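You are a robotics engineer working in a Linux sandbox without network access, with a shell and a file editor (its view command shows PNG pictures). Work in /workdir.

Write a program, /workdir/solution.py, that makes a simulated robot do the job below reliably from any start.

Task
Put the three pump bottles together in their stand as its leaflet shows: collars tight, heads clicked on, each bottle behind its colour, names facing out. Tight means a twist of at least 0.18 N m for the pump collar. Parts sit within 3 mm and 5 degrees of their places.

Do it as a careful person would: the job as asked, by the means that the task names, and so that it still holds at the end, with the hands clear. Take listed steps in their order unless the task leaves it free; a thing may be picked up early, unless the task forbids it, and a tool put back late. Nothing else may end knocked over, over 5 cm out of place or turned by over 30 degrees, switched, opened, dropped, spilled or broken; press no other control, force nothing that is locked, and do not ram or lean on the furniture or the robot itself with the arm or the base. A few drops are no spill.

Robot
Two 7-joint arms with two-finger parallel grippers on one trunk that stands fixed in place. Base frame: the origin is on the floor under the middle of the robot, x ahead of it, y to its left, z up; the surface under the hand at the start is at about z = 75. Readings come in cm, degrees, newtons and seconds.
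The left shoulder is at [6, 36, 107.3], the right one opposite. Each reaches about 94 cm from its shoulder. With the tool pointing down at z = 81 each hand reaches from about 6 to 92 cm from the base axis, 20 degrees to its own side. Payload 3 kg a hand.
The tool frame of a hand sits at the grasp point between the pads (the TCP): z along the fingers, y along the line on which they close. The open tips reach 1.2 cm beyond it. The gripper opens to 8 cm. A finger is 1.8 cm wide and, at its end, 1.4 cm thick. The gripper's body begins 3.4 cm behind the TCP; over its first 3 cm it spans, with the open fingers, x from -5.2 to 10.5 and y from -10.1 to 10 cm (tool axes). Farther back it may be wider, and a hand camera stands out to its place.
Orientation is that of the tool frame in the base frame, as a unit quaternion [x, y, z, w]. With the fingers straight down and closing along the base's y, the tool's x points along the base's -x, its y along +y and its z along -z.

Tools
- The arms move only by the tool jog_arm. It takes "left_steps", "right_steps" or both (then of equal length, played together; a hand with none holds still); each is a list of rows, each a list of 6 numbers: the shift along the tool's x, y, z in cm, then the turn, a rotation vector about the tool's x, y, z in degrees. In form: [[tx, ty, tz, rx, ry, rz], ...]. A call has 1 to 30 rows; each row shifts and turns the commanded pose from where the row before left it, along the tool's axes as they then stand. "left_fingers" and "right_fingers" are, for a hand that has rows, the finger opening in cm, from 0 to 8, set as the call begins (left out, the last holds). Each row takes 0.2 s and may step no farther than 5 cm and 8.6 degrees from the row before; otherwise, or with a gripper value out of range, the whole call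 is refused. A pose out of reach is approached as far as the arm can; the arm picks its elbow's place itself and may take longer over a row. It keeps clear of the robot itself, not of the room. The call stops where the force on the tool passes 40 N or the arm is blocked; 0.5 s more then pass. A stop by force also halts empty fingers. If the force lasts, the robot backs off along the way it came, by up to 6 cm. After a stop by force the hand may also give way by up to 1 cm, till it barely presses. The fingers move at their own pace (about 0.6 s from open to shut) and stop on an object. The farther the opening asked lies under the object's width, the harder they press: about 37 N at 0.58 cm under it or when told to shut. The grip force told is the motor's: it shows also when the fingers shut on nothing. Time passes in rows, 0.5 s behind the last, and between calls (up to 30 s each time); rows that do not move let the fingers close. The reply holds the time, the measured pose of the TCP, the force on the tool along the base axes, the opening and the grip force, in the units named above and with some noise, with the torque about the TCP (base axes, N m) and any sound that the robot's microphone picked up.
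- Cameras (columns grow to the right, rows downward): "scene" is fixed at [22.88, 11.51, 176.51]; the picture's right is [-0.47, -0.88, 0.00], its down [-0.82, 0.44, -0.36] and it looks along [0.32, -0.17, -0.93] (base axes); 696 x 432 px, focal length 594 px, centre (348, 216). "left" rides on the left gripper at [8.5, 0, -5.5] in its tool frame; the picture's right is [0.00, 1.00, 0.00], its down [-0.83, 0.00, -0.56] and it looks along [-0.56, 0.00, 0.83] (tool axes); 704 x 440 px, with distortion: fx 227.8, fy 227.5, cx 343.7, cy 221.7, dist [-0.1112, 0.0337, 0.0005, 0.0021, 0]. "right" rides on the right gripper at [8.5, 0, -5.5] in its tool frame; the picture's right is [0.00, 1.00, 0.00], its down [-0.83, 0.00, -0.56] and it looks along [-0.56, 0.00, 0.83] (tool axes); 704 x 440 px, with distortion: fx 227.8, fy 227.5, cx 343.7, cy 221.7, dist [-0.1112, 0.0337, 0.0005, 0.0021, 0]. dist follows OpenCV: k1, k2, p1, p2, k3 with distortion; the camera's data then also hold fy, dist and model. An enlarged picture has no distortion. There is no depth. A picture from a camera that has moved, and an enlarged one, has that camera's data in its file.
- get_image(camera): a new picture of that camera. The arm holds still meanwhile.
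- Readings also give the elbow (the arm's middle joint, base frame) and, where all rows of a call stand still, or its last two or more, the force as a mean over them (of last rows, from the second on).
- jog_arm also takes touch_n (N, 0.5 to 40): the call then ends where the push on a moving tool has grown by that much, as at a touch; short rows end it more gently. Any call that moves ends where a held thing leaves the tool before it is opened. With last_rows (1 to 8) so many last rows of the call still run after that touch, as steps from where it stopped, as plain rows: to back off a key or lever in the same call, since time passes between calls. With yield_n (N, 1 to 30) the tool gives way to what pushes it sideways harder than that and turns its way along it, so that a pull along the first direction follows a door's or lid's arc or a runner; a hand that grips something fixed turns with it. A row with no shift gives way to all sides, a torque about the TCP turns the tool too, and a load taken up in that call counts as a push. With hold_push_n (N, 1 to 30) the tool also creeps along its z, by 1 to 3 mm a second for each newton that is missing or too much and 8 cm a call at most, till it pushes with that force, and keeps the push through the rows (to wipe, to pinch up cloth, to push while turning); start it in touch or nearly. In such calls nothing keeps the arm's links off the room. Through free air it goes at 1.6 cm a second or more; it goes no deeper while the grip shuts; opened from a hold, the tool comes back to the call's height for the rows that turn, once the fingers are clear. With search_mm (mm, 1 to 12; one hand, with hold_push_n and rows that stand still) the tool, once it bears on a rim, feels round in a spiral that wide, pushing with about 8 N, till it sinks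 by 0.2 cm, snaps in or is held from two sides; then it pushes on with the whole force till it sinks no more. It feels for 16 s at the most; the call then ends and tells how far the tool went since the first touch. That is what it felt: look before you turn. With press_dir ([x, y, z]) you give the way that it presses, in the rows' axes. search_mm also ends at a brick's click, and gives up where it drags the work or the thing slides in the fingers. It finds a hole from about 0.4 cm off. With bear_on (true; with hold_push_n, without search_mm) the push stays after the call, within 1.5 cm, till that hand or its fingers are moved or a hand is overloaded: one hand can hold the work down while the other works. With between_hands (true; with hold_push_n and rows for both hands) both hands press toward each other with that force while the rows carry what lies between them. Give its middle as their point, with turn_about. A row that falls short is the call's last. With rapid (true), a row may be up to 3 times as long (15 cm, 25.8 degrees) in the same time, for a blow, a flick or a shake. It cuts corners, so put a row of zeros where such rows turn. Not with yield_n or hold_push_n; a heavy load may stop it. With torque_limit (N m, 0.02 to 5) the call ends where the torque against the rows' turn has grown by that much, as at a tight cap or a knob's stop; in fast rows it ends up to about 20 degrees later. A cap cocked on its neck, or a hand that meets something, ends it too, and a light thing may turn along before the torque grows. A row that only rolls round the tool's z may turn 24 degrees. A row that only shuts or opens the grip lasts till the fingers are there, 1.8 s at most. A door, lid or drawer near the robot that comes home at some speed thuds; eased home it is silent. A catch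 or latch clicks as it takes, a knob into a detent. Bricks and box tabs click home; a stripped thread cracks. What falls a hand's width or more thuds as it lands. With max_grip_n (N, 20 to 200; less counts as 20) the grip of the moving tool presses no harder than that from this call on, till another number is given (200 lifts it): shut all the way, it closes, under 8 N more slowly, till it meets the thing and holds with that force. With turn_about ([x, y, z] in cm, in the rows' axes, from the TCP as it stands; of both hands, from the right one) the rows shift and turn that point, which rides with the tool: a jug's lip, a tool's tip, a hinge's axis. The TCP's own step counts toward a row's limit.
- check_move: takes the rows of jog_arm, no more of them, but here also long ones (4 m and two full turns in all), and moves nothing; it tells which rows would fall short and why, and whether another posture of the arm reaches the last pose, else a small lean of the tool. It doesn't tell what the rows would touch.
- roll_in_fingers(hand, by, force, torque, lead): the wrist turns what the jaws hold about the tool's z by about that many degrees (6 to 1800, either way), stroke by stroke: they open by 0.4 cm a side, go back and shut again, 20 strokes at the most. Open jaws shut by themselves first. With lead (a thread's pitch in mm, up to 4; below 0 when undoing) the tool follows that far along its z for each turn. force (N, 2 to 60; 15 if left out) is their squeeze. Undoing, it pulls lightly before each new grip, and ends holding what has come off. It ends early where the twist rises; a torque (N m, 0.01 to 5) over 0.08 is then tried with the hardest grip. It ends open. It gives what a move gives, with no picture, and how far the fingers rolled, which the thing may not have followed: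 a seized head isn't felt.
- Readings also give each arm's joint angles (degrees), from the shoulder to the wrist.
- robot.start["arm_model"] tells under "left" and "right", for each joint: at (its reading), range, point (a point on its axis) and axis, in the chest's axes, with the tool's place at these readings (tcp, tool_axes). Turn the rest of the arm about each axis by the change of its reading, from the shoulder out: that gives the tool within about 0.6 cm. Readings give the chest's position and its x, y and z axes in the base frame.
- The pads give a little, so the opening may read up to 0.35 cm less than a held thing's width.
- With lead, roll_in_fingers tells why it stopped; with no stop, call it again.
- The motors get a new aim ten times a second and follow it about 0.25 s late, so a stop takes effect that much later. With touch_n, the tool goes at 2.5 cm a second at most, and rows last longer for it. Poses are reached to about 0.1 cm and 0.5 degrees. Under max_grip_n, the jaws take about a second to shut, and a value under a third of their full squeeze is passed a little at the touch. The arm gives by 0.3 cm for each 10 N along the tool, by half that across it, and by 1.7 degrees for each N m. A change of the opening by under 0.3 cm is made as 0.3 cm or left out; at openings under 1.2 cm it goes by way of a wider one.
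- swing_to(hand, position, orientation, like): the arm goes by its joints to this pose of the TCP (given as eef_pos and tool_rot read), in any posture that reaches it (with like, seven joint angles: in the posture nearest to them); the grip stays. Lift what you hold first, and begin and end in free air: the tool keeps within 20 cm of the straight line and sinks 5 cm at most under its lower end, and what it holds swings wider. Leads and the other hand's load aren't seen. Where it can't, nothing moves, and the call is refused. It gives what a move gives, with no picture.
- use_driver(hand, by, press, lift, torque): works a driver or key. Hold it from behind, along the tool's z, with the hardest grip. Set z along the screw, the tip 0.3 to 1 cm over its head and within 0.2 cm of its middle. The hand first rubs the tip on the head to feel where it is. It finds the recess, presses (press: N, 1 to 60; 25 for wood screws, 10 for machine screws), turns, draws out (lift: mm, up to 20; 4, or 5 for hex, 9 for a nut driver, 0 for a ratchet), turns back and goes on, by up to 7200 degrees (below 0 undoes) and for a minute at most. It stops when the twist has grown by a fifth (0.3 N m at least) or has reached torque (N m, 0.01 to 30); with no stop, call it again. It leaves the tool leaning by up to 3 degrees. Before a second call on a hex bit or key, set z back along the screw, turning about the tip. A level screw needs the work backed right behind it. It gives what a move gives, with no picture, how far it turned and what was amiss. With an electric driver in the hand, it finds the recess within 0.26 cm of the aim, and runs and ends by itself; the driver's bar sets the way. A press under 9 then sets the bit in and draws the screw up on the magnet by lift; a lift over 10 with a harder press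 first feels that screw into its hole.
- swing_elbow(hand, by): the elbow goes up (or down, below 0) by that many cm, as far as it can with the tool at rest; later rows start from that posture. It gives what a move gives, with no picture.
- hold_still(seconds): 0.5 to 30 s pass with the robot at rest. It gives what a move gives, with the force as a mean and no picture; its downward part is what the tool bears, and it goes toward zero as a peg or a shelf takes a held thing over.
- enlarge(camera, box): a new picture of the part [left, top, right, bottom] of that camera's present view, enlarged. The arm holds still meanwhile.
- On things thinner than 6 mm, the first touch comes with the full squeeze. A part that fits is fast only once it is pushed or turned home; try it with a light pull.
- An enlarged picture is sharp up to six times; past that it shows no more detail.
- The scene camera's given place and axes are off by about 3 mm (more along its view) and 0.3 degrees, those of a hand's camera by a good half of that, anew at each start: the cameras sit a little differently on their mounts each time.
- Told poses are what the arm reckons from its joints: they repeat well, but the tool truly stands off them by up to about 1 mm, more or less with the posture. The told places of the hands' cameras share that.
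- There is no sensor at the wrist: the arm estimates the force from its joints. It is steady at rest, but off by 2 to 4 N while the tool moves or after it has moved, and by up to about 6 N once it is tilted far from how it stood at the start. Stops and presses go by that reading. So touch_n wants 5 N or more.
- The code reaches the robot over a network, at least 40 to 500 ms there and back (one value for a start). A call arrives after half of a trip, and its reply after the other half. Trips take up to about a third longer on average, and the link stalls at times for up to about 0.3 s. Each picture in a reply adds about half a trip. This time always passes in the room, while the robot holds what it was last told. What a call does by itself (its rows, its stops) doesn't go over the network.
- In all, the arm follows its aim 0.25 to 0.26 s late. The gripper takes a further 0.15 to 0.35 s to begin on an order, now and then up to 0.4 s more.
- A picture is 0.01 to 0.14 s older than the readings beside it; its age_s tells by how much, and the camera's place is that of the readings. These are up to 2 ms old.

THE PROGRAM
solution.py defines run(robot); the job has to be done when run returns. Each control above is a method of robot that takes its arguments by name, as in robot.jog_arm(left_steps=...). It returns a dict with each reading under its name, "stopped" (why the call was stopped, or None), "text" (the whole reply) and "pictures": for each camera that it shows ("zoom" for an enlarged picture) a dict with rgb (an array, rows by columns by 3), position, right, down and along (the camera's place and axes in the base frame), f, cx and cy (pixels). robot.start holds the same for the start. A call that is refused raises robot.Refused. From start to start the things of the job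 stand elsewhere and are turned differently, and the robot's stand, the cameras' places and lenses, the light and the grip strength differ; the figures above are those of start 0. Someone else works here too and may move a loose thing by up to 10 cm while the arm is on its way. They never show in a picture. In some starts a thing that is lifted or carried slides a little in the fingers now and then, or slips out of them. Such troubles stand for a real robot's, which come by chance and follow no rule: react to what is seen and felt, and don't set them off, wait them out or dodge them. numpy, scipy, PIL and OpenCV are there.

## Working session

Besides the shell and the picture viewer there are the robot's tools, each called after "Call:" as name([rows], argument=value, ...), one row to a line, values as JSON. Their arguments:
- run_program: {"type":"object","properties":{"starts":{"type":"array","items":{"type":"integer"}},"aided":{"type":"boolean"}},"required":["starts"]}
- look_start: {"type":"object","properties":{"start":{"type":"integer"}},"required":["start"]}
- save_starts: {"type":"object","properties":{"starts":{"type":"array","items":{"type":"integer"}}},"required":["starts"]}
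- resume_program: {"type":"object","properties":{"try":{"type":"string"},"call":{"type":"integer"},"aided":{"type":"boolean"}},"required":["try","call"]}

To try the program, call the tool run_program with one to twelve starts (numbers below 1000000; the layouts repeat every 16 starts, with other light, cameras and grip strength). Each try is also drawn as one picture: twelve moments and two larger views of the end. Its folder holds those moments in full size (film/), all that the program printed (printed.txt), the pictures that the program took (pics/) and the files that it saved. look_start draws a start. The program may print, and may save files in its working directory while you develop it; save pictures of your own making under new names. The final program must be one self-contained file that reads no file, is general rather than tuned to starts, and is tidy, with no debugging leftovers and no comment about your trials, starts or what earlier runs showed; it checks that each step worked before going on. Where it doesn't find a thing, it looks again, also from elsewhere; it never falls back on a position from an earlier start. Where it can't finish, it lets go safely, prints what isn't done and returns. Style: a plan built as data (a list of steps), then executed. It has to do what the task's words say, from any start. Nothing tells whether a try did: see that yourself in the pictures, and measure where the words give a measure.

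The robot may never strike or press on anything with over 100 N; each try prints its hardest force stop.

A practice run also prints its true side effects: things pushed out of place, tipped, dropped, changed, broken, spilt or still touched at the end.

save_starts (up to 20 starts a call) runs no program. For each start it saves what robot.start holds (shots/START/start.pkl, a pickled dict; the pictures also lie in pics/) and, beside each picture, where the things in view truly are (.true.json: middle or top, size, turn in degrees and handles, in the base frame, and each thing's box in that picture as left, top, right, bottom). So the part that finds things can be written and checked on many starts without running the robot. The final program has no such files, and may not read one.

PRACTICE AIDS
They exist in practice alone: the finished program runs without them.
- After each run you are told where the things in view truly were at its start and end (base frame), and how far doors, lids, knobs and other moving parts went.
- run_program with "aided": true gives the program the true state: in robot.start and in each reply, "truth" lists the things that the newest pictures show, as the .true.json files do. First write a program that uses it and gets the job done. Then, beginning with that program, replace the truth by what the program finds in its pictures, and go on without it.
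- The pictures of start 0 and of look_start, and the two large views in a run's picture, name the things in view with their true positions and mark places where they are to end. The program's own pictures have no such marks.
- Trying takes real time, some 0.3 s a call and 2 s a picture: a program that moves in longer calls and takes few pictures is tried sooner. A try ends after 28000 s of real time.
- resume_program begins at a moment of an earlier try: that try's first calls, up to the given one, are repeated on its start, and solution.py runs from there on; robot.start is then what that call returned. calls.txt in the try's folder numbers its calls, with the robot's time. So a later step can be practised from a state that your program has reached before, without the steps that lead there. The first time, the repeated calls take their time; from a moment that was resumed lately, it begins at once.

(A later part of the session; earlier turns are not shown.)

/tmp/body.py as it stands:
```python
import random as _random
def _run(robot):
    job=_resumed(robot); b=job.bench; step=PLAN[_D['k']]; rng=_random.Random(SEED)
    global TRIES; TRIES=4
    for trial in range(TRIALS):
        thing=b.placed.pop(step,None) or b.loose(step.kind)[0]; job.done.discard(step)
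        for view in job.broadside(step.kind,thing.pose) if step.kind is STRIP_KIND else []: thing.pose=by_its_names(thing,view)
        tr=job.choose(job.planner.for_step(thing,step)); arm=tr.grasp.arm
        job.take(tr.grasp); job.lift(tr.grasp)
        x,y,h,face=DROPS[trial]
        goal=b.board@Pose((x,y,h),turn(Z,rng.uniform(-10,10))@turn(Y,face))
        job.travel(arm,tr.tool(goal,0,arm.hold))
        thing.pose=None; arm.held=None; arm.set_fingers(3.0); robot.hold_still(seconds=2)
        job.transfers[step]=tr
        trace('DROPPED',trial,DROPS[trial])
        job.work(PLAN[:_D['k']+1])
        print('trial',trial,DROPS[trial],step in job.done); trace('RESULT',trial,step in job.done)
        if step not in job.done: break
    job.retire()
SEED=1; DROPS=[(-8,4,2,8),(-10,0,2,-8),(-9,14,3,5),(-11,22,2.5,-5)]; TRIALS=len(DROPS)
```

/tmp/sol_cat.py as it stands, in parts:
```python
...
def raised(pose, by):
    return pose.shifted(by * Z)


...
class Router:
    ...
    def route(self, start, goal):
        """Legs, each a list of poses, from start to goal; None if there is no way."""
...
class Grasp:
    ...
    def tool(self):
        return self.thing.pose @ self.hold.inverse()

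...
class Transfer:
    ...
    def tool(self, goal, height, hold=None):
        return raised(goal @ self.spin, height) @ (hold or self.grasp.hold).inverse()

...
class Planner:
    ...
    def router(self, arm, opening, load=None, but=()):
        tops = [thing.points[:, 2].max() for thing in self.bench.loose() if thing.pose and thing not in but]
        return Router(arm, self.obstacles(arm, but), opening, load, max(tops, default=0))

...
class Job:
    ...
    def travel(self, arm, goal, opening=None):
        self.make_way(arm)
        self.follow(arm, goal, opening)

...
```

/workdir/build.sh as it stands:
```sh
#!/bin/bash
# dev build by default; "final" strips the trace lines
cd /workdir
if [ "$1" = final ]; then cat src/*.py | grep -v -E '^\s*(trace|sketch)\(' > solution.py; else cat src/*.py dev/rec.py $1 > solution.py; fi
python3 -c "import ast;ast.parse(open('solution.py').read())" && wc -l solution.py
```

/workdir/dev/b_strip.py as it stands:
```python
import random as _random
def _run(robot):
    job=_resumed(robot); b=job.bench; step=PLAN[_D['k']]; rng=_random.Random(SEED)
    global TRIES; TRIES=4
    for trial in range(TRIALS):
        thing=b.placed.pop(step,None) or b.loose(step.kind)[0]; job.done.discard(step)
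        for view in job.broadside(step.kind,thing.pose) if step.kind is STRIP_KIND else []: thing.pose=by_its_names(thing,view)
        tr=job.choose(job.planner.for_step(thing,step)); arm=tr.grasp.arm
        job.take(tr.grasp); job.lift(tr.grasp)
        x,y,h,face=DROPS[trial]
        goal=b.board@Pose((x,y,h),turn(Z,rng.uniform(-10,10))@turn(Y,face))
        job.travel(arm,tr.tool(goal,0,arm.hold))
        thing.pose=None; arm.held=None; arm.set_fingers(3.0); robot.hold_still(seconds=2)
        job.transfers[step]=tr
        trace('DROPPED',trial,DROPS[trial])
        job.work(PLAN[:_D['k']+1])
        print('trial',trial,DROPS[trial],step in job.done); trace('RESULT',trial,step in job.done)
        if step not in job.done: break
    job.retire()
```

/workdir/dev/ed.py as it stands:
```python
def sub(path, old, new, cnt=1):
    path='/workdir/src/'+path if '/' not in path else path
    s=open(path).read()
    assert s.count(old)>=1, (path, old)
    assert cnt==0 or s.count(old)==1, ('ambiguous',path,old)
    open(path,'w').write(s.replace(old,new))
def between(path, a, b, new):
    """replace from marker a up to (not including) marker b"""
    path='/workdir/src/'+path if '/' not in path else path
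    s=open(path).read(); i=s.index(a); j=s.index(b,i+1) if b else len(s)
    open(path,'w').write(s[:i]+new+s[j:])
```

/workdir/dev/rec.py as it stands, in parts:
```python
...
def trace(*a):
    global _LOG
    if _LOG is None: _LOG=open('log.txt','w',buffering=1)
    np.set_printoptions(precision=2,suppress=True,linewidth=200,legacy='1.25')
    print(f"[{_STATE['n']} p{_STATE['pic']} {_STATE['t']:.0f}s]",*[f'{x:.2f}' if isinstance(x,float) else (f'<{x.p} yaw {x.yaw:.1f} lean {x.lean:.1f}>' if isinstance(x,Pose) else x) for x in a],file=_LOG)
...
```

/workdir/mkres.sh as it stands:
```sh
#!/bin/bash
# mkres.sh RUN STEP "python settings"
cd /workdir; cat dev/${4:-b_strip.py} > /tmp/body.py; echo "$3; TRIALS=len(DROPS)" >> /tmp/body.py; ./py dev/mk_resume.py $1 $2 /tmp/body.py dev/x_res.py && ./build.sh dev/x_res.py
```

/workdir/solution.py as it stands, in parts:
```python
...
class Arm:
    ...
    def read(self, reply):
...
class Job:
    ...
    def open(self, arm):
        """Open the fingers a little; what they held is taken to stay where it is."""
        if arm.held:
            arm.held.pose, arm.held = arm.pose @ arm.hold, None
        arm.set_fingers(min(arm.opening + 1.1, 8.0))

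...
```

```bash
cd /workdir; cat > /tmp/e.py <<'E'
from ed import *
sub('/workdir/dev/b_strip.py','''        job.travel(arm,tr.tool(goal,0,arm.hold))
''','''        goal=next(g for g in (raised(goal,r) for r in (0,1,2,3,4,5,6,7)) if job.planner.router(arm,arm.opening,arm.load).route(arm.aim,tr.tool(g,0,arm.hold)))
        job.travel(arm,tr.tool(goal,0,arm.hold)); trace('goal',goal)
''')
E
./py /tmp/e.py; ./mkres.sh 032_start148 18 "SEED=1; DROPS=[(-9,0,3,40),(-10,0,3,-40),(-9,0,6,30)]"
```

```text
call 1097
2280 solution.py
```

Call:
resume_program(try="032_start148", call=1097)

```text
start 148: the program crashed; ended at 2146 s after 283 calls; force stops 0; side effects: none; picture: runs/036_start148/film.png
truly, at the start (base frame, cm): refill bottle middle [76.0, 3.5, 82.4], turned -90.0 degrees; pump chamber middle [76.0, -31.5, 82.5], turned -90.0 degrees; pump spring middle [59.7, -12.5, 77.7], turned 164.0 degrees; pump piston middle [55.6, -25.4, 78.3], turned 140.0 degrees; refill bottle middle [76.0, 11.9, 82.4], turned -86.0 degrees; pump chamber middle [76.0, -39.0, 82.5], turned -90.0 degrees; pump spring middle [67.6, 16.9, 77.7], turned -114.0 degrees; pump piston middle [65.9, 25.8, 78.3], turned 122.0 degrees; refill bottle middle [76.0, 20.3, 82.4], turned -93.0 degrees; pump chamber middle [76.0, -46.5, 82.5], turned -90.0 degrees; pump spring middle [50.7, -4.8, 77.7], turned -32.0 degrees; pump piston middle [60.2, -0.6, 78.3], turned -98.0 degrees; drip tray middle [50.2, -19.3, 77.0], turned -91.0 degrees; name strip middle [53.5, 11.0, 77.6], turned -90.0 degrees; pump collar middle [67.0, -31.5, 77.6], turned -90.0 degrees; pump head middle [57.1, -31.5, 77.2], turned -90.0 degrees
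truly, at the end (base frame, cm): refill bottle middle [73.7, -6.5, 83.2], turned -90.0 degrees; pump chamber middle [73.7, -6.5, 84.3], turned -96.0 degrees; pump spring middle [73.8, -21.4, 87.9], turned 161.0 degrees; pump piston middle [73.8, -21.4, 91.5], turned 139.0 degrees; refill bottle middle [73.7, -14.0, 83.2], turned -90.0 degrees; pump chamber middle [73.7, -14.0, 84.3], turned -78.0 degrees; pump spring middle [73.7, -6.6, 87.9], turned -67.0 degrees; pump piston middle [73.7, -6.5, 91.5], turned 114.0 degrees; refill bottle middle [73.7, -21.4, 83.2], turned -91.0 degrees; pump chamber middle [73.8, -21.4, 84.3], turned -92.0 degrees; pump spring middle [73.7, -13.9, 87.9], turned -21.0 degrees; pump piston middle [73.7, -14.0, 91.5], turned -98.0 degrees; drip tray middle [68.5, -14.3, 79.1], turned -90.0 degrees; name strip middle [53.5, 11.0, 77.6], turned -90.0 degrees; pump collar middle [73.7, -6.5, 89.6], turned -126.0 degrees; pump head middle [72.3, -6.5, 93.7], turned -90.0 degrees
trial 0 (-9, 0, 3, 40) True
trial 1 (-10, 0, 3, -40) True
Traceback (most recent call last):
  File "solution.py", line 2183, in run
    try: _run(_Rec(robot))
         ~~~~^^^^^^^^^^^^^
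  File "solution.py", line 2268, in _run
    job.take(tr.grasp); job.lift(tr.grasp)
                        ~~~~~~~~^^^^^^^^^^
  File "solution.py", line 1826, in lift
    arm.go(lifted, pace=1.0)
    ~~~~~~^^^^^^^^^^^^^^^^^^
  File "solution.py", line 983, in go
    touched = self.jog(poses, pace, touch_n=touch, **{f"{self.side}_fingers": fingers})
  File "solution.py", line 977, in jog
    raise Trouble(f"the {self.side} arm stopped: {stop}")
<run_path>.Trouble: the right arm stopped: stopped in row 3 (right hand): the held thing left the tool; the commanded pose is now the measured one
```

```bash
cd /workdir; grep -E "DROPPED|goal|found drip|names|offer|stage|TROUBLE|inserted|CHECK|RESULT|gripped|check_move|short|hold" runs/036_start148/log.txt | cut -c1-200 | head -70
```

```text
[25 p5 1751s] gripped drip tray 0.22 [ 0.8 -1.6  0.7]
[29 p5 1757s] goal <[ 56.54 -14.08  80.24] yaw -7.5 lean 40.0>
[31 p5 1762s] DROPPED 0 (-9, 0, 3, 40)
[47 p12 1788s] found drip tray [(0.7, [55.8, -14.3, 76.2], 1), (0.39, [55.3, -18.2, 76.4], 0)]
[67 p15 1824s] gripped drip tray 0.22 [ 0.  -1.1  3.7]
[79 p19 1834s] hold drip tray kept [-0.01  0.05  0.01] 0.35 slid [-0.1   0.08  0.07] 0.80 [0.99 0.98] 
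[93 p20 1860s] inserted drip tray height 0.75 end 0.00 [-1.1 -2.7  1.6] 
[103 p24 1869s] hold drip tray kept [-0.02  0.    0.01] 0.15 slid [-0.11  0.04  0.19] 0.80 [0.98 0.98] 
[105 p24 1877s] short left [62.16 -9.06 95.04] for [62.53 -8.92 94.58] 0.62 [ 55.3  39.2 -21.8  82.2  15.5  61.2  30.1]
[117 p25 1896s] inserted drip tray height -0.01 end 0.00 [-1.2  2.   3.5] 
[132 p28 1917s] CHECK put in the drip tray <[ 0.1   0.05 -0.09] yaw 179.9 lean 0.8> spin -0.06 end -0.03
[132 p28 1917s] RESULT 0 True
[154 p31 1947s] gripped drip tray 0.22 [-0.6 -2.7  1.1]
[159 p31 1957s] goal <[ 55.54 -14.03  81.33] yaw 6.8 lean 40.0>
[161 p31 1961s] DROPPED 1 (-10, 0, 3, -40)
[179 p39 1987s] found drip tray [(0.7, [55.7, -14.2, 76.3], 1), (0.37, [55.3, -9.7, 76.4], 1)]
[201 p42 2027s] gripped drip tray 0.25 [-1.  -2.5  1.9]
[213 p46 2038s] hold drip tray kept [ 0.06  0.06 -0.02] 0.41 slid [-0.02  0.07 -0.14] 0.80 [0.98 0.97] 
[224 p47 2061s] inserted drip tray height 0.77 end 0.00 [-0.4 -0.9  2.3] 
[234 p51 2070s] hold drip tray kept [-0.07 -0.    0.04] 0.29 slid [-0.17  0.04  0.23] 0.78 [0.97 0.97] 
[248 p52 2097s] inserted drip tray height -0.01 end 0.00 [-1.  -2.3  2. ] 
[263 p55 2118s] CHECK put in the drip tray <[ 0.05  0.04 -0.07] yaw -0.1 lean 0.9> spin -0.11 end 0.01
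[263 p55 2118s] RESULT 1 True
[282 p58 2144s] gripped drip tray 0.22 [ 0.4 -2.8  3.1]
```

```bash
cd /workdir; ./build.sh final; cat > dev/lint.py <<'E'
import ast,re,collections
src=open('/workdir/solution.py').read(); tree=ast.parse(src)
words=collections.Counter(re.findall(r'[A-Za-z_]\w*',src))
for n in ast.walk(tree):
    if isinstance(n,(ast.FunctionDef,ast.ClassDef)) and words[n.name]<2 and not n.name.startswith('__'): print('unused def',n.name)
    if isinstance(n,(ast.Import,ast.ImportFrom)):
        for a in n.names:
            if words[a.asname or a.name]<2: print('unused import',a.name)
    if isinstance(n,ast.FunctionDef):
        st={x.id for x in ast.walk(n) if isinstance(x,ast.Name) and isinstance(x.ctx,ast.Store)}|{a.arg for a in n.args.args}
        ld={x.id for x in ast.walk(n) if isinstance(x,ast.Name) and isinstance(x.ctx,ast.Load)}
        for v in st-ld-{'_','self'}: print('unused var',n.name,v)
for n in tree.body:
    if isinstance(n,ast.Assign):
        for x in ast.walk(n.targets[0]):
            if isinstance(x,ast.Name) and words[x.id]<2: print('unused const',x.id)
attrs=collections.Counter(x.attr for x in ast.walk(tree) if isinstance(x,ast.Attribute) and isinstance(x.ctx,ast.Load))
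for x in ast.walk(tree):
    if isinstance(x,ast.Attribute) and isinstance(x.ctx,ast.Store) and not attrs[x.attr]: print('unread attr',x.attr)
print('trace' in words,'sketch' in words,'compare' in words,'open(' ,[l.strip() for l in src.splitlines() if re.search(r'(?<![.\w])open\(',l)])
print('longest',sorted(map(len,src.splitlines()))[-12:], sum(len(l)>140 for l in src.splitlines()))
E
python3 dev/lint.py; head -20 solution.py; grep -n "#" solution.py | grep -v "# ---" | cut -c1-170
```

```text
2124 solution.py
unused def run
unused var clear_way step
unused var push_in step
True False False open( ['def open(self, arm):']
longest [141, 144, 144, 145, 147, 147, 147, 150, 151, 155, 159, 163] 14
import copy
import math
from contextlib import suppress
from dataclasses import dataclass
from functools import cached_property, lru_cache
from itertools import chain, cycle, islice, product

import cv2
import numpy as np
from scipy.ndimage import map_coordinates
from scipy.spatial import ConvexHull
from scipy.spatial.transform import Rotation

X, Y, Z = np.eye(3)


# ---------------------------------------------------------------- poses

def unit(v):
    v = np.asarray(v, float)
249:# The kit's board has its origin in the middle of its top, x away from the robot.
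258:# The space in which parts are looked for.
260:# The leaflet, and room for whatever else stands behind the board.
265:# The stand has its origin under the middle pocket, x to its back.
270:# Parts have their origin in the middle of their foot, and their front toward -x.
285:# The hand, in its tool frame.
300:# Around the flange's axis, x pointing to the forearm.
315:# An enlarged picture draws things a little smaller than its stated focal length says.
558:# Lightness, blueness and greenness against the board's wood: means, then spreads.
586:    flush: bool = False     # whether the fingertips have to touch what the part lies on
632:    leans: tuple = ()       # further ways it may be found, propped on something
633:    stands: bool = True     # whether it can stand upright by itself
634:    crisp: bool = True      # whether its ends are sharp enough to show how it has swung in the fingers
1087:    rim: float              # where it meets what it goes into
1088:    hosts: tuple = ()       # what guides it, in turn; the stand if nothing else
1089:    stop: float = 0.0       # where plain lowering ends
1090:    fall: float = 0.0       # from where it may drop home, if the fingers can't follow
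1091:    snug: float = 0.0       # from where it is surely inside, and is pressed on if it sticks
1092:    draw: float = 0.0       # how far it is drawn toward the hand once that end is in, to get its far end off the rim
1093:    proud: float = 0.28     # how high it may seem to sit and yet be down
1094:    tight: bool = False     # whether it has to be pressed right from the rim
1095:    clings: bool = False    # whether it can stick in its host and lift that along
1096:    finish: str = None      # what makes it fast
1105:# In the order of the leaflet.
1123:    pose: Pose = None       # None while it is in a hand or lost
1124:    sure: bool = True       # False if the search had doubts
1356:    onward: "Transfer" = None       # the other hand's share, if the goal is in the air
1536:# Where each hand takes its wide pictures, as x, y (to its own side), yaw and tilt over the board.
1539:# Offsets, ahead and to the left of the hand, for one try at a seat after the other.
1581:        self.transfers = {}             # how each step's part was brought
1584:        self.way_back = None            # how the held thing can be put down where it came from
```

```bash
cd /workdir && ls && cat build.sh && grep -n "trace" solution.py; grep -n "clear_way\|push_in" src/*; python3 dev/lint.py
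```

```text
build.sh
dev
lg.sh
mkres.sh
mont.py
pics
py
runs
shots
solution.py
src
start0
v
#!/bin/bash
# dev build by default; "final" strips the trace lines
cd /workdir
if [ "$1" = final ]; then cat src/*.py | grep -v -E '^\s*(trace|sketch)\(' > solution.py; else cat src/*.py dev/rec.py $1 > solution.py; fi
python3 -c "import ast;ast.parse(open('solution.py').read())" && wc -l solution.py
71:        cosine = (np.trace(self.R.T @ other.R) - 1) / 2
src/80_job.py:337:    def clear_way(self, step):
src/80_job.py:375:                self.push_in(arm, step, last, step.snug) if step.tight else self.lower(transfer, step, first, last))
src/80_job.py:391:        return height < max(end, step.fall) + 0.3 or height < step.snug and self.push_in(arm, step, last)
src/80_job.py:393:    def push_in(self, arm, step, seat, rim=math.inf):
src/80_job.py:522:            self.clear_way(step)
src/80_job.py:541:                self.push_in(grasp.arm, step, self.bench.seat(step))
unused def run
unused var clear_way step
unused var push_in step
True False False open( ['def open(self, arm):']
longest [141, 144, 144, 145, 147, 147, 147, 150, 151, 155, 159, 163] 14
```

```bash
cd /workdir && cat src/80_job.py
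```

```text
# ---------------------------------------------------------------- doing the job

# Where each hand takes its wide pictures, as x, y (to its own side), yaw and tilt over the board.
SURVEYS = (((4.5, 5, 0, 15), (-5, 13, 0, 20), (4.5, 27, 0, 15), (-5, 37, 0, 20)),
           ((-3, 3, 0, 25), (9, 14, 50, 20), (9, 36, -70, 20), (-6, 46, 50, 20)))
# Offsets, ahead and to the left of the hand, for one try at a seat after the other.
NUDGES = ((0, 0, 0), (0, 0, 0), (0.18, 0, 0), (-0.18, 0, 0), (0, 0.11, 0), (0, -0.11, 0))
TOUCH = 6.0
TRIES = 8


def over(tool, points):
    """A tool pose raised until the fingertips are above some points."""
    return raised(tool, max(points[:, 2].max() + 1.5 - lowest([(fingers_at(1.0), tool)]), 1.5))


def holds_spring(chamber, view):
    """Whether a steep view shows the dark spring deep in a chamber, with the pale wall bare over it."""
    away = unit((chamber.top - view.camera.p) * (1, 1, 0))
    arc = np.array([turn(Z, angle) @ away for angle in range(-50, 51, 10)])
    wall, *coil = (np.median(view.sample(view.tints, chamber.top + radius * arc - depth * Z)[:, 0])
                   for radius, depth in ((0.82, 0.4), (0.2, 1.2), (0.3, 1.2), (0.4, 1.2), (0.5, 1.2)))
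    trace("sunk", float(wall), wall - np.array(coil), float(wall - np.mean(coil)), angle_between(view.camera.p - chamber.top, Z))
    return wall - np.mean(coil) > 1.4


def by_its_names(strip, view):
    """Of the four poses that give the strip's outline, the one that the coloured fields in a view of its face bear out.

    If that face is blank, the strip is taken to have turned as little as may be.
    """
    def contrast(pose):
        fields = (np.array(list(product([-0.2], end * np.arange(4.5, 9.4, 0.3), (1.3, 1.7, 2.1)))) for end in (1, -1))
        amber, blue = (np.nanmedian(view.sample(view.tints, pose(field))[:, 1]) for field in fields)
        return blue - amber

    poses = [strip.pose, *(strip.pose.turned(axis, 180, strip.middle) for axis in strip.pose.R.T)]
    facing = [pose for pose in poses if pose.inverse()(view.camera.p)[0] < 0]
    best = max(facing, key=contrast)
    trace("names", [round(float(contrast(pose)), 2) for pose in facing], best)
    return best if contrast(best) > 0.18 else max((pose for pose in poses if pose not in facing), key=lambda pose: 2 * pose.R[2, 2] + pose.R[1, 1])


class Job:
    def __init__(self, robot):
        self.robot = robot
        self.arms = [Arm(robot, side) for side in ("left", "right")]
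        self.bench = Bench()
        self.planner = Planner(self.bench, self.arms)
        self.transfers = {}             # how each step's part was brought
        self.nudges = {step: cycle(NUDGES) for step in PLAN}
        self.fast, self.done = set(), set()
        self.way_back = None            # how the held thing can be put down where it came from

    # ---- getting about

    def park(self, arm):
        if arm.aim.gap(arm.rest)[0] > 1:
            try:
                self.follow(arm, arm.rest)
            except Trouble:
                with suppress(Trouble):
                    arm.go(arm.within_reach(at_level(arm.pose, arm.rest.p[2])), pace=0.5, touch=2 * TOUCH)
                if arm.pose.p[2] < self.bench.board.p[2] + 25:
                    raise
                arm.limber_up()
        if arm.wandered:
            arm.limber_up()

    def make_way(self, arm):
        for other in self.arms:
            if other is not arm and not other.held:
                self.park(other)

    def travel(self, arm, goal, opening=None):
        self.make_way(arm)
        self.follow(arm, goal, opening)

    def follow(self, arm, goal, opening=None):
        router = self.planner.router(arm, opening or arm.opening, arm.load)
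        legs = router.route(arm.aim, goal)
        if legs is None:
            raise Trouble(f"there is no clear way for the {arm.side} arm")
        trace("route", arm.side, [leg[-1].p.round(1).tolist() for leg in legs], round(heading(goal)))
        for leg in legs:
            pace = np.clip(2 * router.room(leg, 2.3), 1.2, 3.0 if arm.held else 4.5)
            arm.go(*leg[1:], pace=pace, fingers=opening if leg is legs[-1] else None)

    def can_travel(self, arm, goal, opening=None, then=()):
        """Whether there is a clear way to a goal, and on through some poses, that the arm can follow."""
        if legs := self.planner.router(arm, opening or arm.opening, arm.load).route(arm.aim, goal):
            self.make_way(arm)
        return bool(legs) and arm.can_follow([*(pose for leg in legs for pose in leg[1:]), *then])

    def choose(self, transfers):
        """The first of some transfers that has a clear path which its arm can follow."""
        for arm in self.arms:
            if arm.wandered:
                self.park(arm)
        for transfer in islice(transfers, 30):
            if path := self.planner.path(transfer):
                self.make_way(transfer.grasp.arm)
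                if transfer.grasp.arm.can_follow(path):
                    return transfer
        return None

    # ---- looking

    def get_ready(self):
        """Calibrate the cameras and find the board."""
        for arm in self.arms:
            arm.go(at_level(arm.aim, max(arm.aim.p[2], 112)), fingers=8.0)
        for x, y in ((48, 22), (58, 20), (42, 28)):
            views = []
            for arm in self.arms:
                arm.go(hand_at((x, y * arm.sign, 112), tilt=15))
                arm.calibrated = arm.calibrated or arm.calibrate()
                views.append(arm.enlarge((40, 0, 664, 390)))
            self.bench.board, quality = find_board(views)
            trace("board", self.bench.board, quality)
            if quality > 0.7 and all(arm.calibrated for arm in self.arms):
                break
        if quality < 0.5:
            raise Trouble("the board with the parts was not found")
        for arm in self.arms:
            arm.rest.p[1] = max(arm.rest.p[1], self.bench.board(WALL.high)[1] + 16)

    def survey(self, thorough=False):
        """Look over the whole table, and from more sides if a thing is still missing."""
        views = []
        for spots in SURVEYS:
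            for arm in sorted(self.arms, key=lambda arm: -arm.aim.gap(arm.rest)[0]):
                for x, y, yaw, tilt in spots:
                    pose = arm.within_reach(self.bench.board @ hand_at((x, y * arm.sign, 28), yaw * arm.sign, tilt))
                    if self.planner.router(arm, 8.0).route(arm.aim, pose):
                        self.travel(arm, pose, 8.0)
                        views.append(arm.enlarge((88, 0, 600, 320)))
            if spots is SURVEYS[-1] or not thorough:
                self.bench.update(views, 0.18 if spots is SURVEYS[-1] else 0.33)
                if all(thing.pose for thing in self.bench.things):
                    return

    def inspect(self, arm, hover, points, opening=None):
        """Two close pictures: from a step aside, as nearly over the points as may be, and from the hover pose.

        What the hand holds is measured anew on the way.
        """
        router = self.planner.router(arm, opening or arm.opening, arm.load)
        back, across = unit(hover.R[:, 0] * (-1, -1, 0)), unit(hover.R[:, 1] * (1, 1, 0))
        asides = [hover.shifted(by + rise * Z) for by in (6 * back, 3.5 * back, 5 * across, -5 * across, -4 * back) for rise in (1.5, 4)]
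        roomy = (pose for pose in asides if arm.posture(pose)[0] < 70 and arm.strain(pose) < math.inf
                 and router.room([pose], 1.5) > 1.0 and router.room([hover, pose], 0.5) > 0.15)
        aside = next((pose for pose in roomy if self.can_travel(arm, pose, opening, [hover])), None)
        if aside is None:
            aside = raised(hover, 2)
            self.travel(arm, hover, opening)
        views, glances = [], []
        for pose in (aside, hover):
            self.travel(arm, pose, opening)
            arm.go(pose)
            views.append(arm.look_at(points))
            glances += [arm.glance()] if arm.held else []
        if arm.held:
            self.refit_hold(arm, glances)
        return [view.behind([(arm.held.kind.shape, view.camera @ arm.mount.inverse() @ arm.hold)] if arm.held else []) for view in views]

    def peer(self, points, axes, slants):
        """A free hand's picture of some points, from a direction whose angle to one of some axes lies between two slants."""
        middle = points.mean(axis=0)
        poses = [(hand_at(middle + turn(Z, yaw) @ (ahead, aside, rise), yaw), abs(aside) / 4) for yaw in (0, 45, -45, 90, -90)
                 for ahead, rise in ((4.7, 4), (3, 8), (0, 13), (-3, 9), (-6, 12)) for aside in (0, 5, -5)]
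        ways = [(extra + arm.strain(pose) + arm.aim.gap(pose)[0] / 20, arm, pose) for arm in self.arms if not arm.held for pose, extra in poses]
        for _, arm, pose in sorted(ways, key=lambda way: way[0]):
            slant = min(angle_between(pose(arm.mount.p) - middle, axis) for axis in axes)
            if slants[0] < slant < slants[1] and self.planner.router(arm, arm.opening).room([pose], 1.2) > 1 and self.can_travel(arm, pose):
                self.travel(arm, pose)
                arm.go(pose)
                return arm.look_at(points)
        return None

    def broadside(self, kind, pose):
        """A picture of a long thing from its side, in a list that is empty if there is none to be had."""
        normal = pose.R[:, 0]
        view = kind.long and self.peer(margin(pose(kind.shape.points), 2.0), (normal, -normal), (0, 62))
        return [view] if view else []

    def sight(self, arm):
        """A hand sees a long part that it holds only end-on. Let the other measure how it hangs over the stand, along it and in height."""
        shape, held, stand = arm.held.kind.shape, arm.pose @ arm.hold, self.bench.stand
        for view in self.broadside(arm.held.kind, at_level(held, stand.top[2])):
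            self.make_way(arm)
            view = view.behind(arm.bodies(arm.pose, arm.opening) + self.bench.bodies([stand]))
            seen = locate(STAND, [stand.pose], [view.behind([(shape, held)])], (0.5, 0.5, 0), (0.3, 0.3, 0.15, 0.5, 0.3, 1))
            shift = seen @ stand.pose.inverse()
            swung = [(shift @ held).turned(seen.R[:, 0], angle) for angle in np.arange(-3, 3.1, 0.75)]
            hung = locate(shape, swung, [view], (0, 0.8, 0.5), (0.01, 0.3, 0.2, 1.5, 0.05, 0.05), tries=3, axes=seen.R)
            trace("sighted", arm.held.kind.name, "stand", seen.p - stand.pose.p, support(STAND, seen, [view.behind([(shape, held)])]), "part", (shift.inverse() @ hung).p - held.p, (shift @ held).gap(hung)[1], support(shape, hung, [view]), compare(arm.held.kind, hung))
            sketch([view.behind([(shape, held)]), view], [(STAND, seen), (shape, hung)], "sighted")
            if support(shape, hung, [view]) > 0.7:
                arm.hold = (shift @ arm.pose).inverse() @ hung

    def relocate(self, thing, views, reach=0.5, lean=4.0, play=0.0, least=0.5):
        """Fit a thing anew in close pictures; with `play` its level is measured too. Tells whether they bear it out."""
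        shape, spin = thing.kind.shape, 0 if thing.kind.round and thing.pose.lean < 20 else 3
        views = [view.behind(self.bench.bodies([thing]) + self.bench.fixtures()) for view in views]
        views = [view for view in views if len(edges_of(shape, thing.pose, view).local) > 12]
        rested, fits = None if play else self.bench.rested(thing, 35), []
        for start, play in ((rested, 0), (thing.pose, play or 0.3)):
            if start is None or not views:
                continue
            give, tilt = (0.3, lean) if play else (0.04, lean if start.lean < 10 else 0.5)
            pose = locate(shape, [start], views, (reach, reach, play), (0.3, 0.3, give, tilt, tilt, spin), tries=4)
            if pose.lean < 5:
                pose = straightened(pose, np.vstack([edges_of(shape, start, view).local for view in views]).mean(axis=0))
                pose = refine(shape, pose, views, (0.2, 0.2, give, 0.7, 0.7, spin), reaches=(5, 3, 2.5))
            quality = min(support(shape, pose, views[-1:]), support(shape, pose, views))
            trace("relocated", thing.kind.name, pose, "moved", pose.p - thing.pose.p, play, float(quality), compare(thing.kind, pose))
            sketch(views, [(shape, pose)], thing.kind.name)
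            if quality > least:
                fits.append((quality - (0.1 if play else 0), pose))
            if quality > 0.75:
                break
        if fits:
            self.bench.move(thing, max(fits, key=lambda fit: fit[0])[1])
        return bool(fits)

    def refit_hold(self, arm, views):
        """Measure how the held thing sits in the fingers; it may have slid, twisted or swung."""
        kind = arm.held.kind
        shape, spin, sway = kind.shape, 0 if kind.round else 2.5, 1.0 if kind.crisp else 0.15
        level = unit(np.cross(Y, arm.pose.R[2]))
        pads = Pose((0, 0, 0.6), np.column_stack([level, Y, np.cross(level, Y)]))
        across, roll = (0.005, 0.1) if kind.long and abs(arm.hold.R[1, 1]) < 0.5 else (0.04, 1.0)
        kept = refine(shape, arm.hold, views, (0.07 * sway, across, 0.11, roll, 1.5 * sway, spin), frame=pads)
        moved = [arm.hold.turned(Y, angle, pads.p) for angle in (np.arange(-15, 16, 3 if shape.radius < 4 else 1.5) if kind.crisp else [0])]
        moved += [arm.hold.turned(pads.R[:, 2], angle, pads.p) for angle in range(-33, 34, 3) if spin]
        slid = locate(shape, moved, views, (0.3 * sway, 0, 1.0), (0.15 * sway, 0.04, 0.15, 1.5 * roll, 1.5 * sway, spin), axes=pads.R)
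        qualities = [support(shape, hold, views) for hold in (kept, slid)]
        hold = slid if qualities[1] > qualities[0] + 0.12 else kept
        trace("hold", arm.held.kind.name, "kept", kept.p - arm.hold.p, arm.hold.gap(kept)[1], "slid", slid.p - arm.hold.p, arm.hold.gap(slid)[1], np.array(qualities), compare(arm.held.kind, arm.pose @ hold))
        sketch(views, [(shape, hold)], "held " + arm.held.kind.name)
        if max(qualities) < 0.45:
            raise Trouble(f"the {arm.held.kind.name} does not sit in the fingers as it should")
        arm.hold = hold

    # ---- taking and letting go

    def take(self, grasp):
        """Find a thing exactly, and close the fingers on it."""
        arm, thing = grasp.arm, grasp.thing
        views = self.broadside(thing.kind, thing.pose) + self.inspect(arm, grasp.hover, margin(thing.points, 1.0), grasp.opening)
        if not self.relocate(thing, views, reach=0.8, least=0.72 if thing.kind.long else 0.58):
            self.miss(thing, f"the {thing.kind.name} is not where it was")
        if self.planner.router(arm, grasp.opening).room([grasp.tool, grasp.hover], 0.3) < -0.1:
            raise Trouble(f"there is no room to take the {thing.kind.name}")
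        tool = grasp.tool if thing.pose.lean > 5 else grasp.upright_tool
        arm.go(at_level(tool, grasp.hover.p[2]), pace=1.5)
        self.close_on(grasp, tool)

    def close_on(self, grasp, tool):
< truncated lines 263-338 >
... be shut in before their turn comes."""
        bench = self.bench
        for thing in bench.loose():
            own = bench.last_step(thing)
            coming = [(other.kind.shape, bench.seat(other)) for other in PLAN[:PLAN.index(own)]
                      if other not in bench.placed and other.kind is not thing.kind]
            if thing.pose and coming and Obstacles(coming).clearance([thing.body], 12) < 12:
                if self.planner.handiness(thing, coming) > self.planner.handiness(thing) + 1.1:
                    self.stage(thing, own, coming)

    # ---- putting a part in its place

    def seat_points(self, step):
        """What a close picture of a step's seat should hold."""
        rim = raised(self.bench.seat(step), step.rim)
        return margin(rim.p[None], 2.5) if step.hosts else margin(rim(step.kind.shape.points * (1, 1, 0)), 2.0)

    def find_hosts(self, step, views):
        for host in self.bench.hosts(step):
            if not self.relocate(host, views, lean=0.3 if host is self.bench.stand else 2.0):
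                self.done -= {other for other, thing in self.bench.placed.items() if thing is host}
                raise Trouble(f"the {host.kind.name} is not where it was")

    def insert(self, transfer, step):
        """Lower the held part into its seat, looking and aiming anew whenever it meets a rim.

        A part that does not show how the rim has swung it is taken anew instead.
        """
        arm, bench = transfer.grasp.arm, self.bench
        hosts = bench.hosts(step)
        for nudge in islice(self.nudges[step], len(NUDGES) if step.kind.crisp else 1):
            views = self.inspect(arm, transfer.tool(bench.seat(step, hosts[0]), step.rim + 3, arm.hold), self.seat_points(step))
            self.find_hosts(step, views)
            self.sight(arm)
            first, last = (bench.seat(step, host).shifted(turn(Z, heading(arm.aim)) @ nudge) for host in (hosts[0], hosts[-1]))
            arm.go(transfer.tool(first, step.rim + 1.5, arm.hold), pace=1.0)
            entered = arm.settle(transfer.tool(first, step.rim + 0.3, arm.hold), arm.hold.p) and (
                self.push_in(arm, step, last, step.snug) if step.tight else self.lower(transfer, step, first, last))
            if entered or not self.back_out(arm, step, transfer.tool(first, step.rim + 3, arm.hold).p[2]):
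                bench.placed[step] = arm.held
                arm.held.pose, arm.held = arm.pose @ arm.hold, None
                return
        raise Trouble(f"the {step.kind.name} would not go in")

    def lower(self, transfer, step, first, last):
        """Lower a part along its guides until it touches, slowly past the rim. Tells whether it got deep enough."""
        arm, end = transfer.grasp.arm, max(step.stop, transfer.height)
        inside, last = max(step.rim - 0.6, end), last.shifted(math.copysign(step.draw, last.inverse()(arm.aim.p)[1]) * last.R[:, 1])
        way = [(first, height) for height in (*np.arange(step.rim + 0.18, inside, -0.12), inside)]
        way += [(last, max(inside - 0.8, end)), (last, end - (0.0 if transfer.height or step.stop > 0.8 else 0.15))]
        arm.go(*(transfer.tool(seat, height, arm.hold) for seat, height in way), pace=0.4, touch=TOUCH)
        height = arm.pose(arm.hold.p)[2] - last.p[2]
        trace("inserted", step.kind.name, "height", height, "end", end, arm.force, compare(step.kind, arm.pose @ arm.hold))
        return height < max(end, step.fall) + 0.3 or height < step.snug and self.push_in(arm, step, last)

    def push_in(self, arm, step, seat, rim=math.inf):
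        """Press a part home, unless it bears on a rim. Tells whether it went in."""
        for force in arm.press(0.15, 27):
            height = arm.pose(arm.hold.p)[2] - seat.p[2]
            if force > 6 and height > rim or force > 12 and height < 0.05:
                break
        trace("inserted", step.kind.name, "height", height, "force", force, compare(step.kind, arm.pose @ arm.hold))
        arm.ease()
        return height < rim

    def back_out(self, arm, step, level):
        """Raise a part off its seat. If it sticks in its host and lifts that along, put both back. Tells whether it came free."""
        host, stuck = self.bench.hosts(step)[0], arm.pose
        arm.go(at_level(arm.aim, level), pace=0.8)
        if step.clings:
            views = [arm.look_at(margin(self.seat_points(step), 1.5)).behind([(step.kind.shape, arm.pose @ arm.hold)] + self.bench.bodies([host]))]
            stayed, came = (support(host.kind.shape, locate(host.kind.shape, [raised(host.pose, rise)], views, (0.25, 0.25, 0.3), (0.1, 0.1, 0.1, 1, 1, 0)), views)
                            for rise in (0, level - stuck.p[2]))
            trace("back_out", float(stayed), float(came))
            if came > stayed:
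                arm.go(stuck, pace=0.3, touch=TOUCH)
                return False
        return True

    def bring(self, step):
        """Take a part for a step, by way of a free spot if need be, and lower it into its seat."""
        for _ in range(6):
            things = self.bench.candidates(step)
            if not things:
                raise Trouble(f"no {step.kind.name} was found")
            for view in self.broadside(step.kind, things[0].pose) if step.kind is STRIP_KIND else []:
                things[0].pose = by_its_names(things[0], view)
            for thing in things:
                if transfer := self.choose(self.planner.for_step(thing, step)):
                    trace("transfer", thing.kind.name, thing.pose, transfer.grasp.arm.side, "cost", transfer.grasp.grip.cost, "open", transfer.grasp.opening, "height", transfer.height)
                    self.take(transfer.grasp)
                    self.transfers[step] = transfer
                    self.lift(transfer.grasp)
                    return self.insert(transfer, step)
            if step.kind.long and (offer := self.choose(self.planner.offers(things[0], step))):
                self.transfers[step] = offer.onward
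                self.hand_over(offer)
                return self.insert(offer.onward, step)
            if not any(remedy(thing, step) for remedy in (self.stage, self.uncover) for thing in things):
                for thing in things:
                    self.bench.lose(thing, refute=not thing.sure)
                raise Trouble(f"neither hand can take the {step.kind.name}")
        raise Trouble(f"the {step.kind.name} could not be brought to its place")

    def tighten(self, arm, step):
        """Screw the collar down, measure the twist that it bears, and turn the bottle back square."""
        seat = self.bench.seat(step, self.bench.hosts(step)[-1])
        home = hand_at(seat(COLLAR_KIND.grips[0].tool.p), heading(arm.aim))
        self.open(arm)
        for turns in range(6):
            arm.settle(raised(home, max(step.stop - 0.2 * turns, 0)))
            if arm.screw(240):
                break
        for _ in range(3):
            arm.settle(home)
            slack = arm.torque[2]
            arm.set_fingers(0.0)
            for _ in range(20):
                pose = arm.aim.turned(Z, -2)
                arm.go(pose, pose, pose)
                if arm.torque[2] - slack > 0.33:
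                    break
            loaded = arm.torque[2]
            self.open(arm)
            trace("twist", _, slack, loaded, arm.torque[2], compare(step.kind, seat))
            if loaded - arm.torque[2] > 0.22:
                self.fast.add(step)
                arm.settle(home)
                arm.set_fingers(0.0)
                arm.go(arm.aim.turned(Z, 4.5), pace=0.5)
                return
        raise Trouble("the collar does not get tight")

    def click_on(self, arm, step):
        """Press the head straight down until it snaps onto the stem."""
        for force in arm.press(0.12, 31):
            if "snap" in arm.text or force > 31:
                self.fast.add(step)
                break
        arm.ease()

    def vantage(self, step):
        """An arm and a tool pose from which to look at a placed part: from right above, if there is room."""
        thing, grasp = self.bench.placed[step], self.transfers[step].grasp
        points = np.vstack([thing.points, self.bench.hosts(step)[-1].points])
        above = over(hand_at(thing.top), points)
        for arm in sorted(self.arms, key=lambda arm: arm is not grasp.arm):
            if arm.strain(above.shifted(3.5 * X + 1.5 * Z)) < math.inf and self.planner.router(arm, arm.opening).room([above], 1) > 0.5:
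                return arm, above
        return grasp.arm, over(grasp.tool, points)

    def check(self, step):
        """Look at a placed part. Tells whether it is right down in its seat, and by how much it is turned."""
        bench, thing, transfer = self.bench, self.bench.placed[step], self.transfers[step]
        arm, host = transfer.grasp.arm, bench.hosts(step)[-1]
        thing.pose = bench.seat(step, host) @ transfer.spin
        if arm.aim.gap(transfer.grasp.tool)[0] < 5:
            arm.go(over(arm.aim, np.vstack([thing.points, host.points])), pace=0.8)
        arm, hover = self.vantage(step)
        views = self.inspect(arm, hover, np.vstack([self.seat_points(step), thing.top]))
        if step.finish == "tighten":
            views.insert(0, arm.look_at(np.vstack([bench.stand.points, host.points])))
            self.relocate(bench.stand, views[:1], lean=0.3)
        sides = self.broadside(step.kind, thing.pose)
        if step.kind is SPRING_KIND and (steep := self.peer(margin(host.top[None], 2.0), [Z], (17, 28))):
            views.append(steep)
        self.relocate(host, views + sides, lean=0.3 if host is bench.stand else 2.0)
        thing.pose = bench.seat(step, host) @ transfer.spin
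        for view in sides if step.kind is STRIP_KIND else []:
            thing.pose = by_its_names(thing, view)
        if not (holds_spring(host, views[-1]) if step.kind is SPRING_KIND else self.relocate(thing, views + sides, play=np.clip(step.rim, 0.7, 1.5))):
            bench.lose(thing)
            self.fast.discard(step)
            raise Trouble(f"the {step.kind.name} is not seen in its place")
        off = min((bench.seat(step, base).inverse() @ thing.pose for base in (host, bench.stand)), key=lambda off: np.linalg.norm(off.p))
        turned = bench.stand.pose.inverse() @ (host if step.finish == "tighten" else thing).pose
        spin = 0.0 if step.kind.round and not step.finish else wrap(turned.yaw, 90 if step.finish == "tighten" else step.kind.period)
        trace("CHECK", str(step), off, "spin", spin, "end", off.p[2] + abs(off.R[2, 1]) * step.kind.shape.high[1])
        higher_end = off.p[2] + abs(off.R[2, 1]) * step.kind.shape.high[1]
        return higher_end < step.proud and np.linalg.norm(off.p) < 0.45 and off.lean < 4.5, spin

    def do(self, step):
        """Carry out a step and see that it worked; a part that is fast but turned is set square."""
        if step not in self.bench.placed:
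            self.clear_way(step)
            self.bring(step)
            arm = self.transfers[step].grasp.arm
            if step.finish:
                FINISHES[step.finish](self, arm, step)
            self.open(arm)
        for _ in range(4):
            down, spin = self.check(step)
            seated = down and (not step.finish or step in self.fast)
            if seated and abs(spin) < 3.5:
                return
            if not step.finish and not step.snug:
                del self.bench.placed[step]
                raise Trouble(f"the {step.kind.name} does not sit in its place")
            grasp = self.transfers[step].grasp
            self.take(grasp)
            if seated:
                grasp.arm.go(grasp.arm.aim.turned(Z, -spin, grasp.thing.pose.p), pace=0.5)
            elif step.snug:
                self.push_in(grasp.arm, step, self.bench.seat(step))
            else:
                FINISHES[step.finish](self, grasp.arm, step)
            self.open(grasp.arm)
        raise Trouble(f"the {step.kind.name} does not sit in its place")

    # ---- when things go wrong

    def let_go(self):
        """Put down what is still held, where it came from or on a free spot, and open the fingers."""
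        for arm in sorted(self.arms, key=lambda arm: bool(arm.held)):
            if arm.held and self.way_back.grasp.grip.fits(arm.opening):
                spare = list(islice(self.planner.ways_down(self.way_back.grasp), 3))
                for transfer in spare + [self.way_back] if arm.held.kind.round else [self.way_back] + spare:
                    if arm.held:
                        with suppress(Trouble):
                            self.set_down(transfer)
                if arm.held:
                    with suppress(Trouble):
                        arm.go(at_level(arm.aim, self.bench.board.p[2]), pace=0.3, touch=TOUCH)
            if arm.held or arm.gripping:
                arm.held = None
                self.open(arm)

    def recover(self, step, thorough):
        """Free the hands and look over the table; a part that slipped out over its seat is looked for there first."""
        self.let_go()
        transfer = self.transfers.get(step)
        if transfer and not transfer.grasp.thing.pose and step not in self.bench.placed:
            if np.linalg.norm((transfer.grasp.arm.pose(transfer.grasp.hold.p) - self.bench.seat(step).p)[:2]) < 1.5:
                self.bench.placed[step] = transfer.grasp.thing
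                with suppress(Trouble):
                    self.check(step)
        self.survey(thorough)

    def work(self, plan):
        """Do the steps in their order, trying each anew after trouble."""
        troubles, unsure = dict.fromkeys(plan, 0), True
        while step := next((step for step in plan if step not in self.done), None):
            try:
                trace("STEP", str(step))
                if unsure:
                    self.recover(step, thorough=troubles[step] > 1)
                if not self.bench.stand.pose:
                    raise Trouble("the stand was not found")
                self.do(step)
                self.done.add(step)
                unsure = False
            except (Trouble, self.robot.Refused) as trouble:
                print(f"{step}: {trouble}")
                trace("TROUBLE", str(step), trouble)
                troubles[step], unsure = troubles[step] + 1, True
                if troubles[step] == TRIES:
                    return

    def retire(self):
        self.let_go()
        for arm in sorted(self.arms, key=lambda arm: -arm.aim.gap(arm.rest)[0]):
            with suppress(Trouble):
                self.park(arm)


FINISHES = {"tighten": Job.tighten, "click on": Job.click_on}


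def run(robot):
    job = Job(robot)
    try:
        job.get_ready()
        job.work(PLAN)
        job.retire()
    except Trouble as trouble:
        print(trouble)
    left = [str(step) for step in PLAN if step not in job.done]
    print("Not done: " + ", ".join(left) if left else "All steps are done.")
```

```bash
cd /workdir && head -30 src/10_geometry.py; awk 'length>140 {print FILENAME": "FNR": "length}' src/*.py; cat dev/lint.py
```

```text
import copy
import math
from contextlib import suppress
from dataclasses import dataclass
from functools import cached_property, lru_cache
from itertools import chain, cycle, islice, product

import cv2
import numpy as np
from scipy.ndimage import map_coordinates
from scipy.spatial import ConvexHull
from scipy.spatial.transform import Rotation

X, Y, Z = np.eye(3)


# ---------------------------------------------------------------- poses

def unit(v):
    v = np.asarray(v, float)
    return v / np.maximum(np.linalg.norm(v, axis=-1, keepdims=True), 1e-12)


def turn(axis, degrees):
    return Rotation.from_rotvec(math.radians(degrees) * unit(axis)).as_matrix()


def wrap(degrees, period=360.0):
    return (degrees + period / 2) % period - period / 2

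src/40_kinds.py: 60: 141
src/50_search.py: 98: 155
src/50_search.py: 127: 144
src/50_search.py: 150: 151
src/50_search.py: 157: 147
src/60_arm.py: 26: 141
src/65_plan.py: 35: 141
src/70_routes.py: 137: 145
src/70_routes.py: 225: 159
src/80_job.py: 43: 147
src/80_job.py: 174: 144
src/80_job.py: 199: 268
src/80_job.py: 242: 207
src/80_job.py: 408: 147
src/80_job.py: 409: 163
src/80_job.py: 427: 184
src/80_job.py: 508: 150
import ast,re,collections
src=open('/workdir/solution.py').read(); tree=ast.parse(src)
words=collections.Counter(re.findall(r'[A-Za-z_]\w*',src))
for n in ast.walk(tree):
    if isinstance(n,(ast.FunctionDef,ast.ClassDef)) and words[n.name]<2 and not n.name.startswith('__'): print('unused def',n.name)
    if isinstance(n,(ast.Import,ast.ImportFrom)):
        for a in n.names:
            if words[a.asname or a.name]<2: print('unused import',a.name)
    if isinstance(n,ast.FunctionDef):
        st={x.id for x in ast.walk(n) if isinstance(x,ast.Name) and isinstance(x.ctx,ast.Store)}|{a.arg for a in n.args.args}
        ld={x.id for x in ast.walk(n) if isinstance(x,ast.Name) and isinstance(x.ctx,ast.Load)}
        for v in st-ld-{'_','self'}: print('unused var',n.name,v)
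for n in tree.body:
    if isinstance(n,ast.Assign):
        for x in ast.walk(n.targets[0]):
            if isinstance(x,ast.Name) and words[x.id]<2: print('unused const',x.id)
attrs=collections.Counter(x.attr for x in ast.walk(tree) if isinstance(x,ast.Attribute) and isinstance(x.ctx,ast.Load))
for x in ast.walk(tree):
    if isinstance(x,ast.Attribute) and isinstance(x.ctx,ast.Store) and not attrs[x.attr]: print('unread attr',x.attr)
print('trace' in words,'sketch' in words,'compare' in words,'open(' ,[l.strip() for l in src.splitlines() if re.search(r'(?<![.\w])open\(',l)])
print('longest',sorted(map(len,src.splitlines()))[-12:], sum(len(l)>140 for l in src.splitlines()))
```

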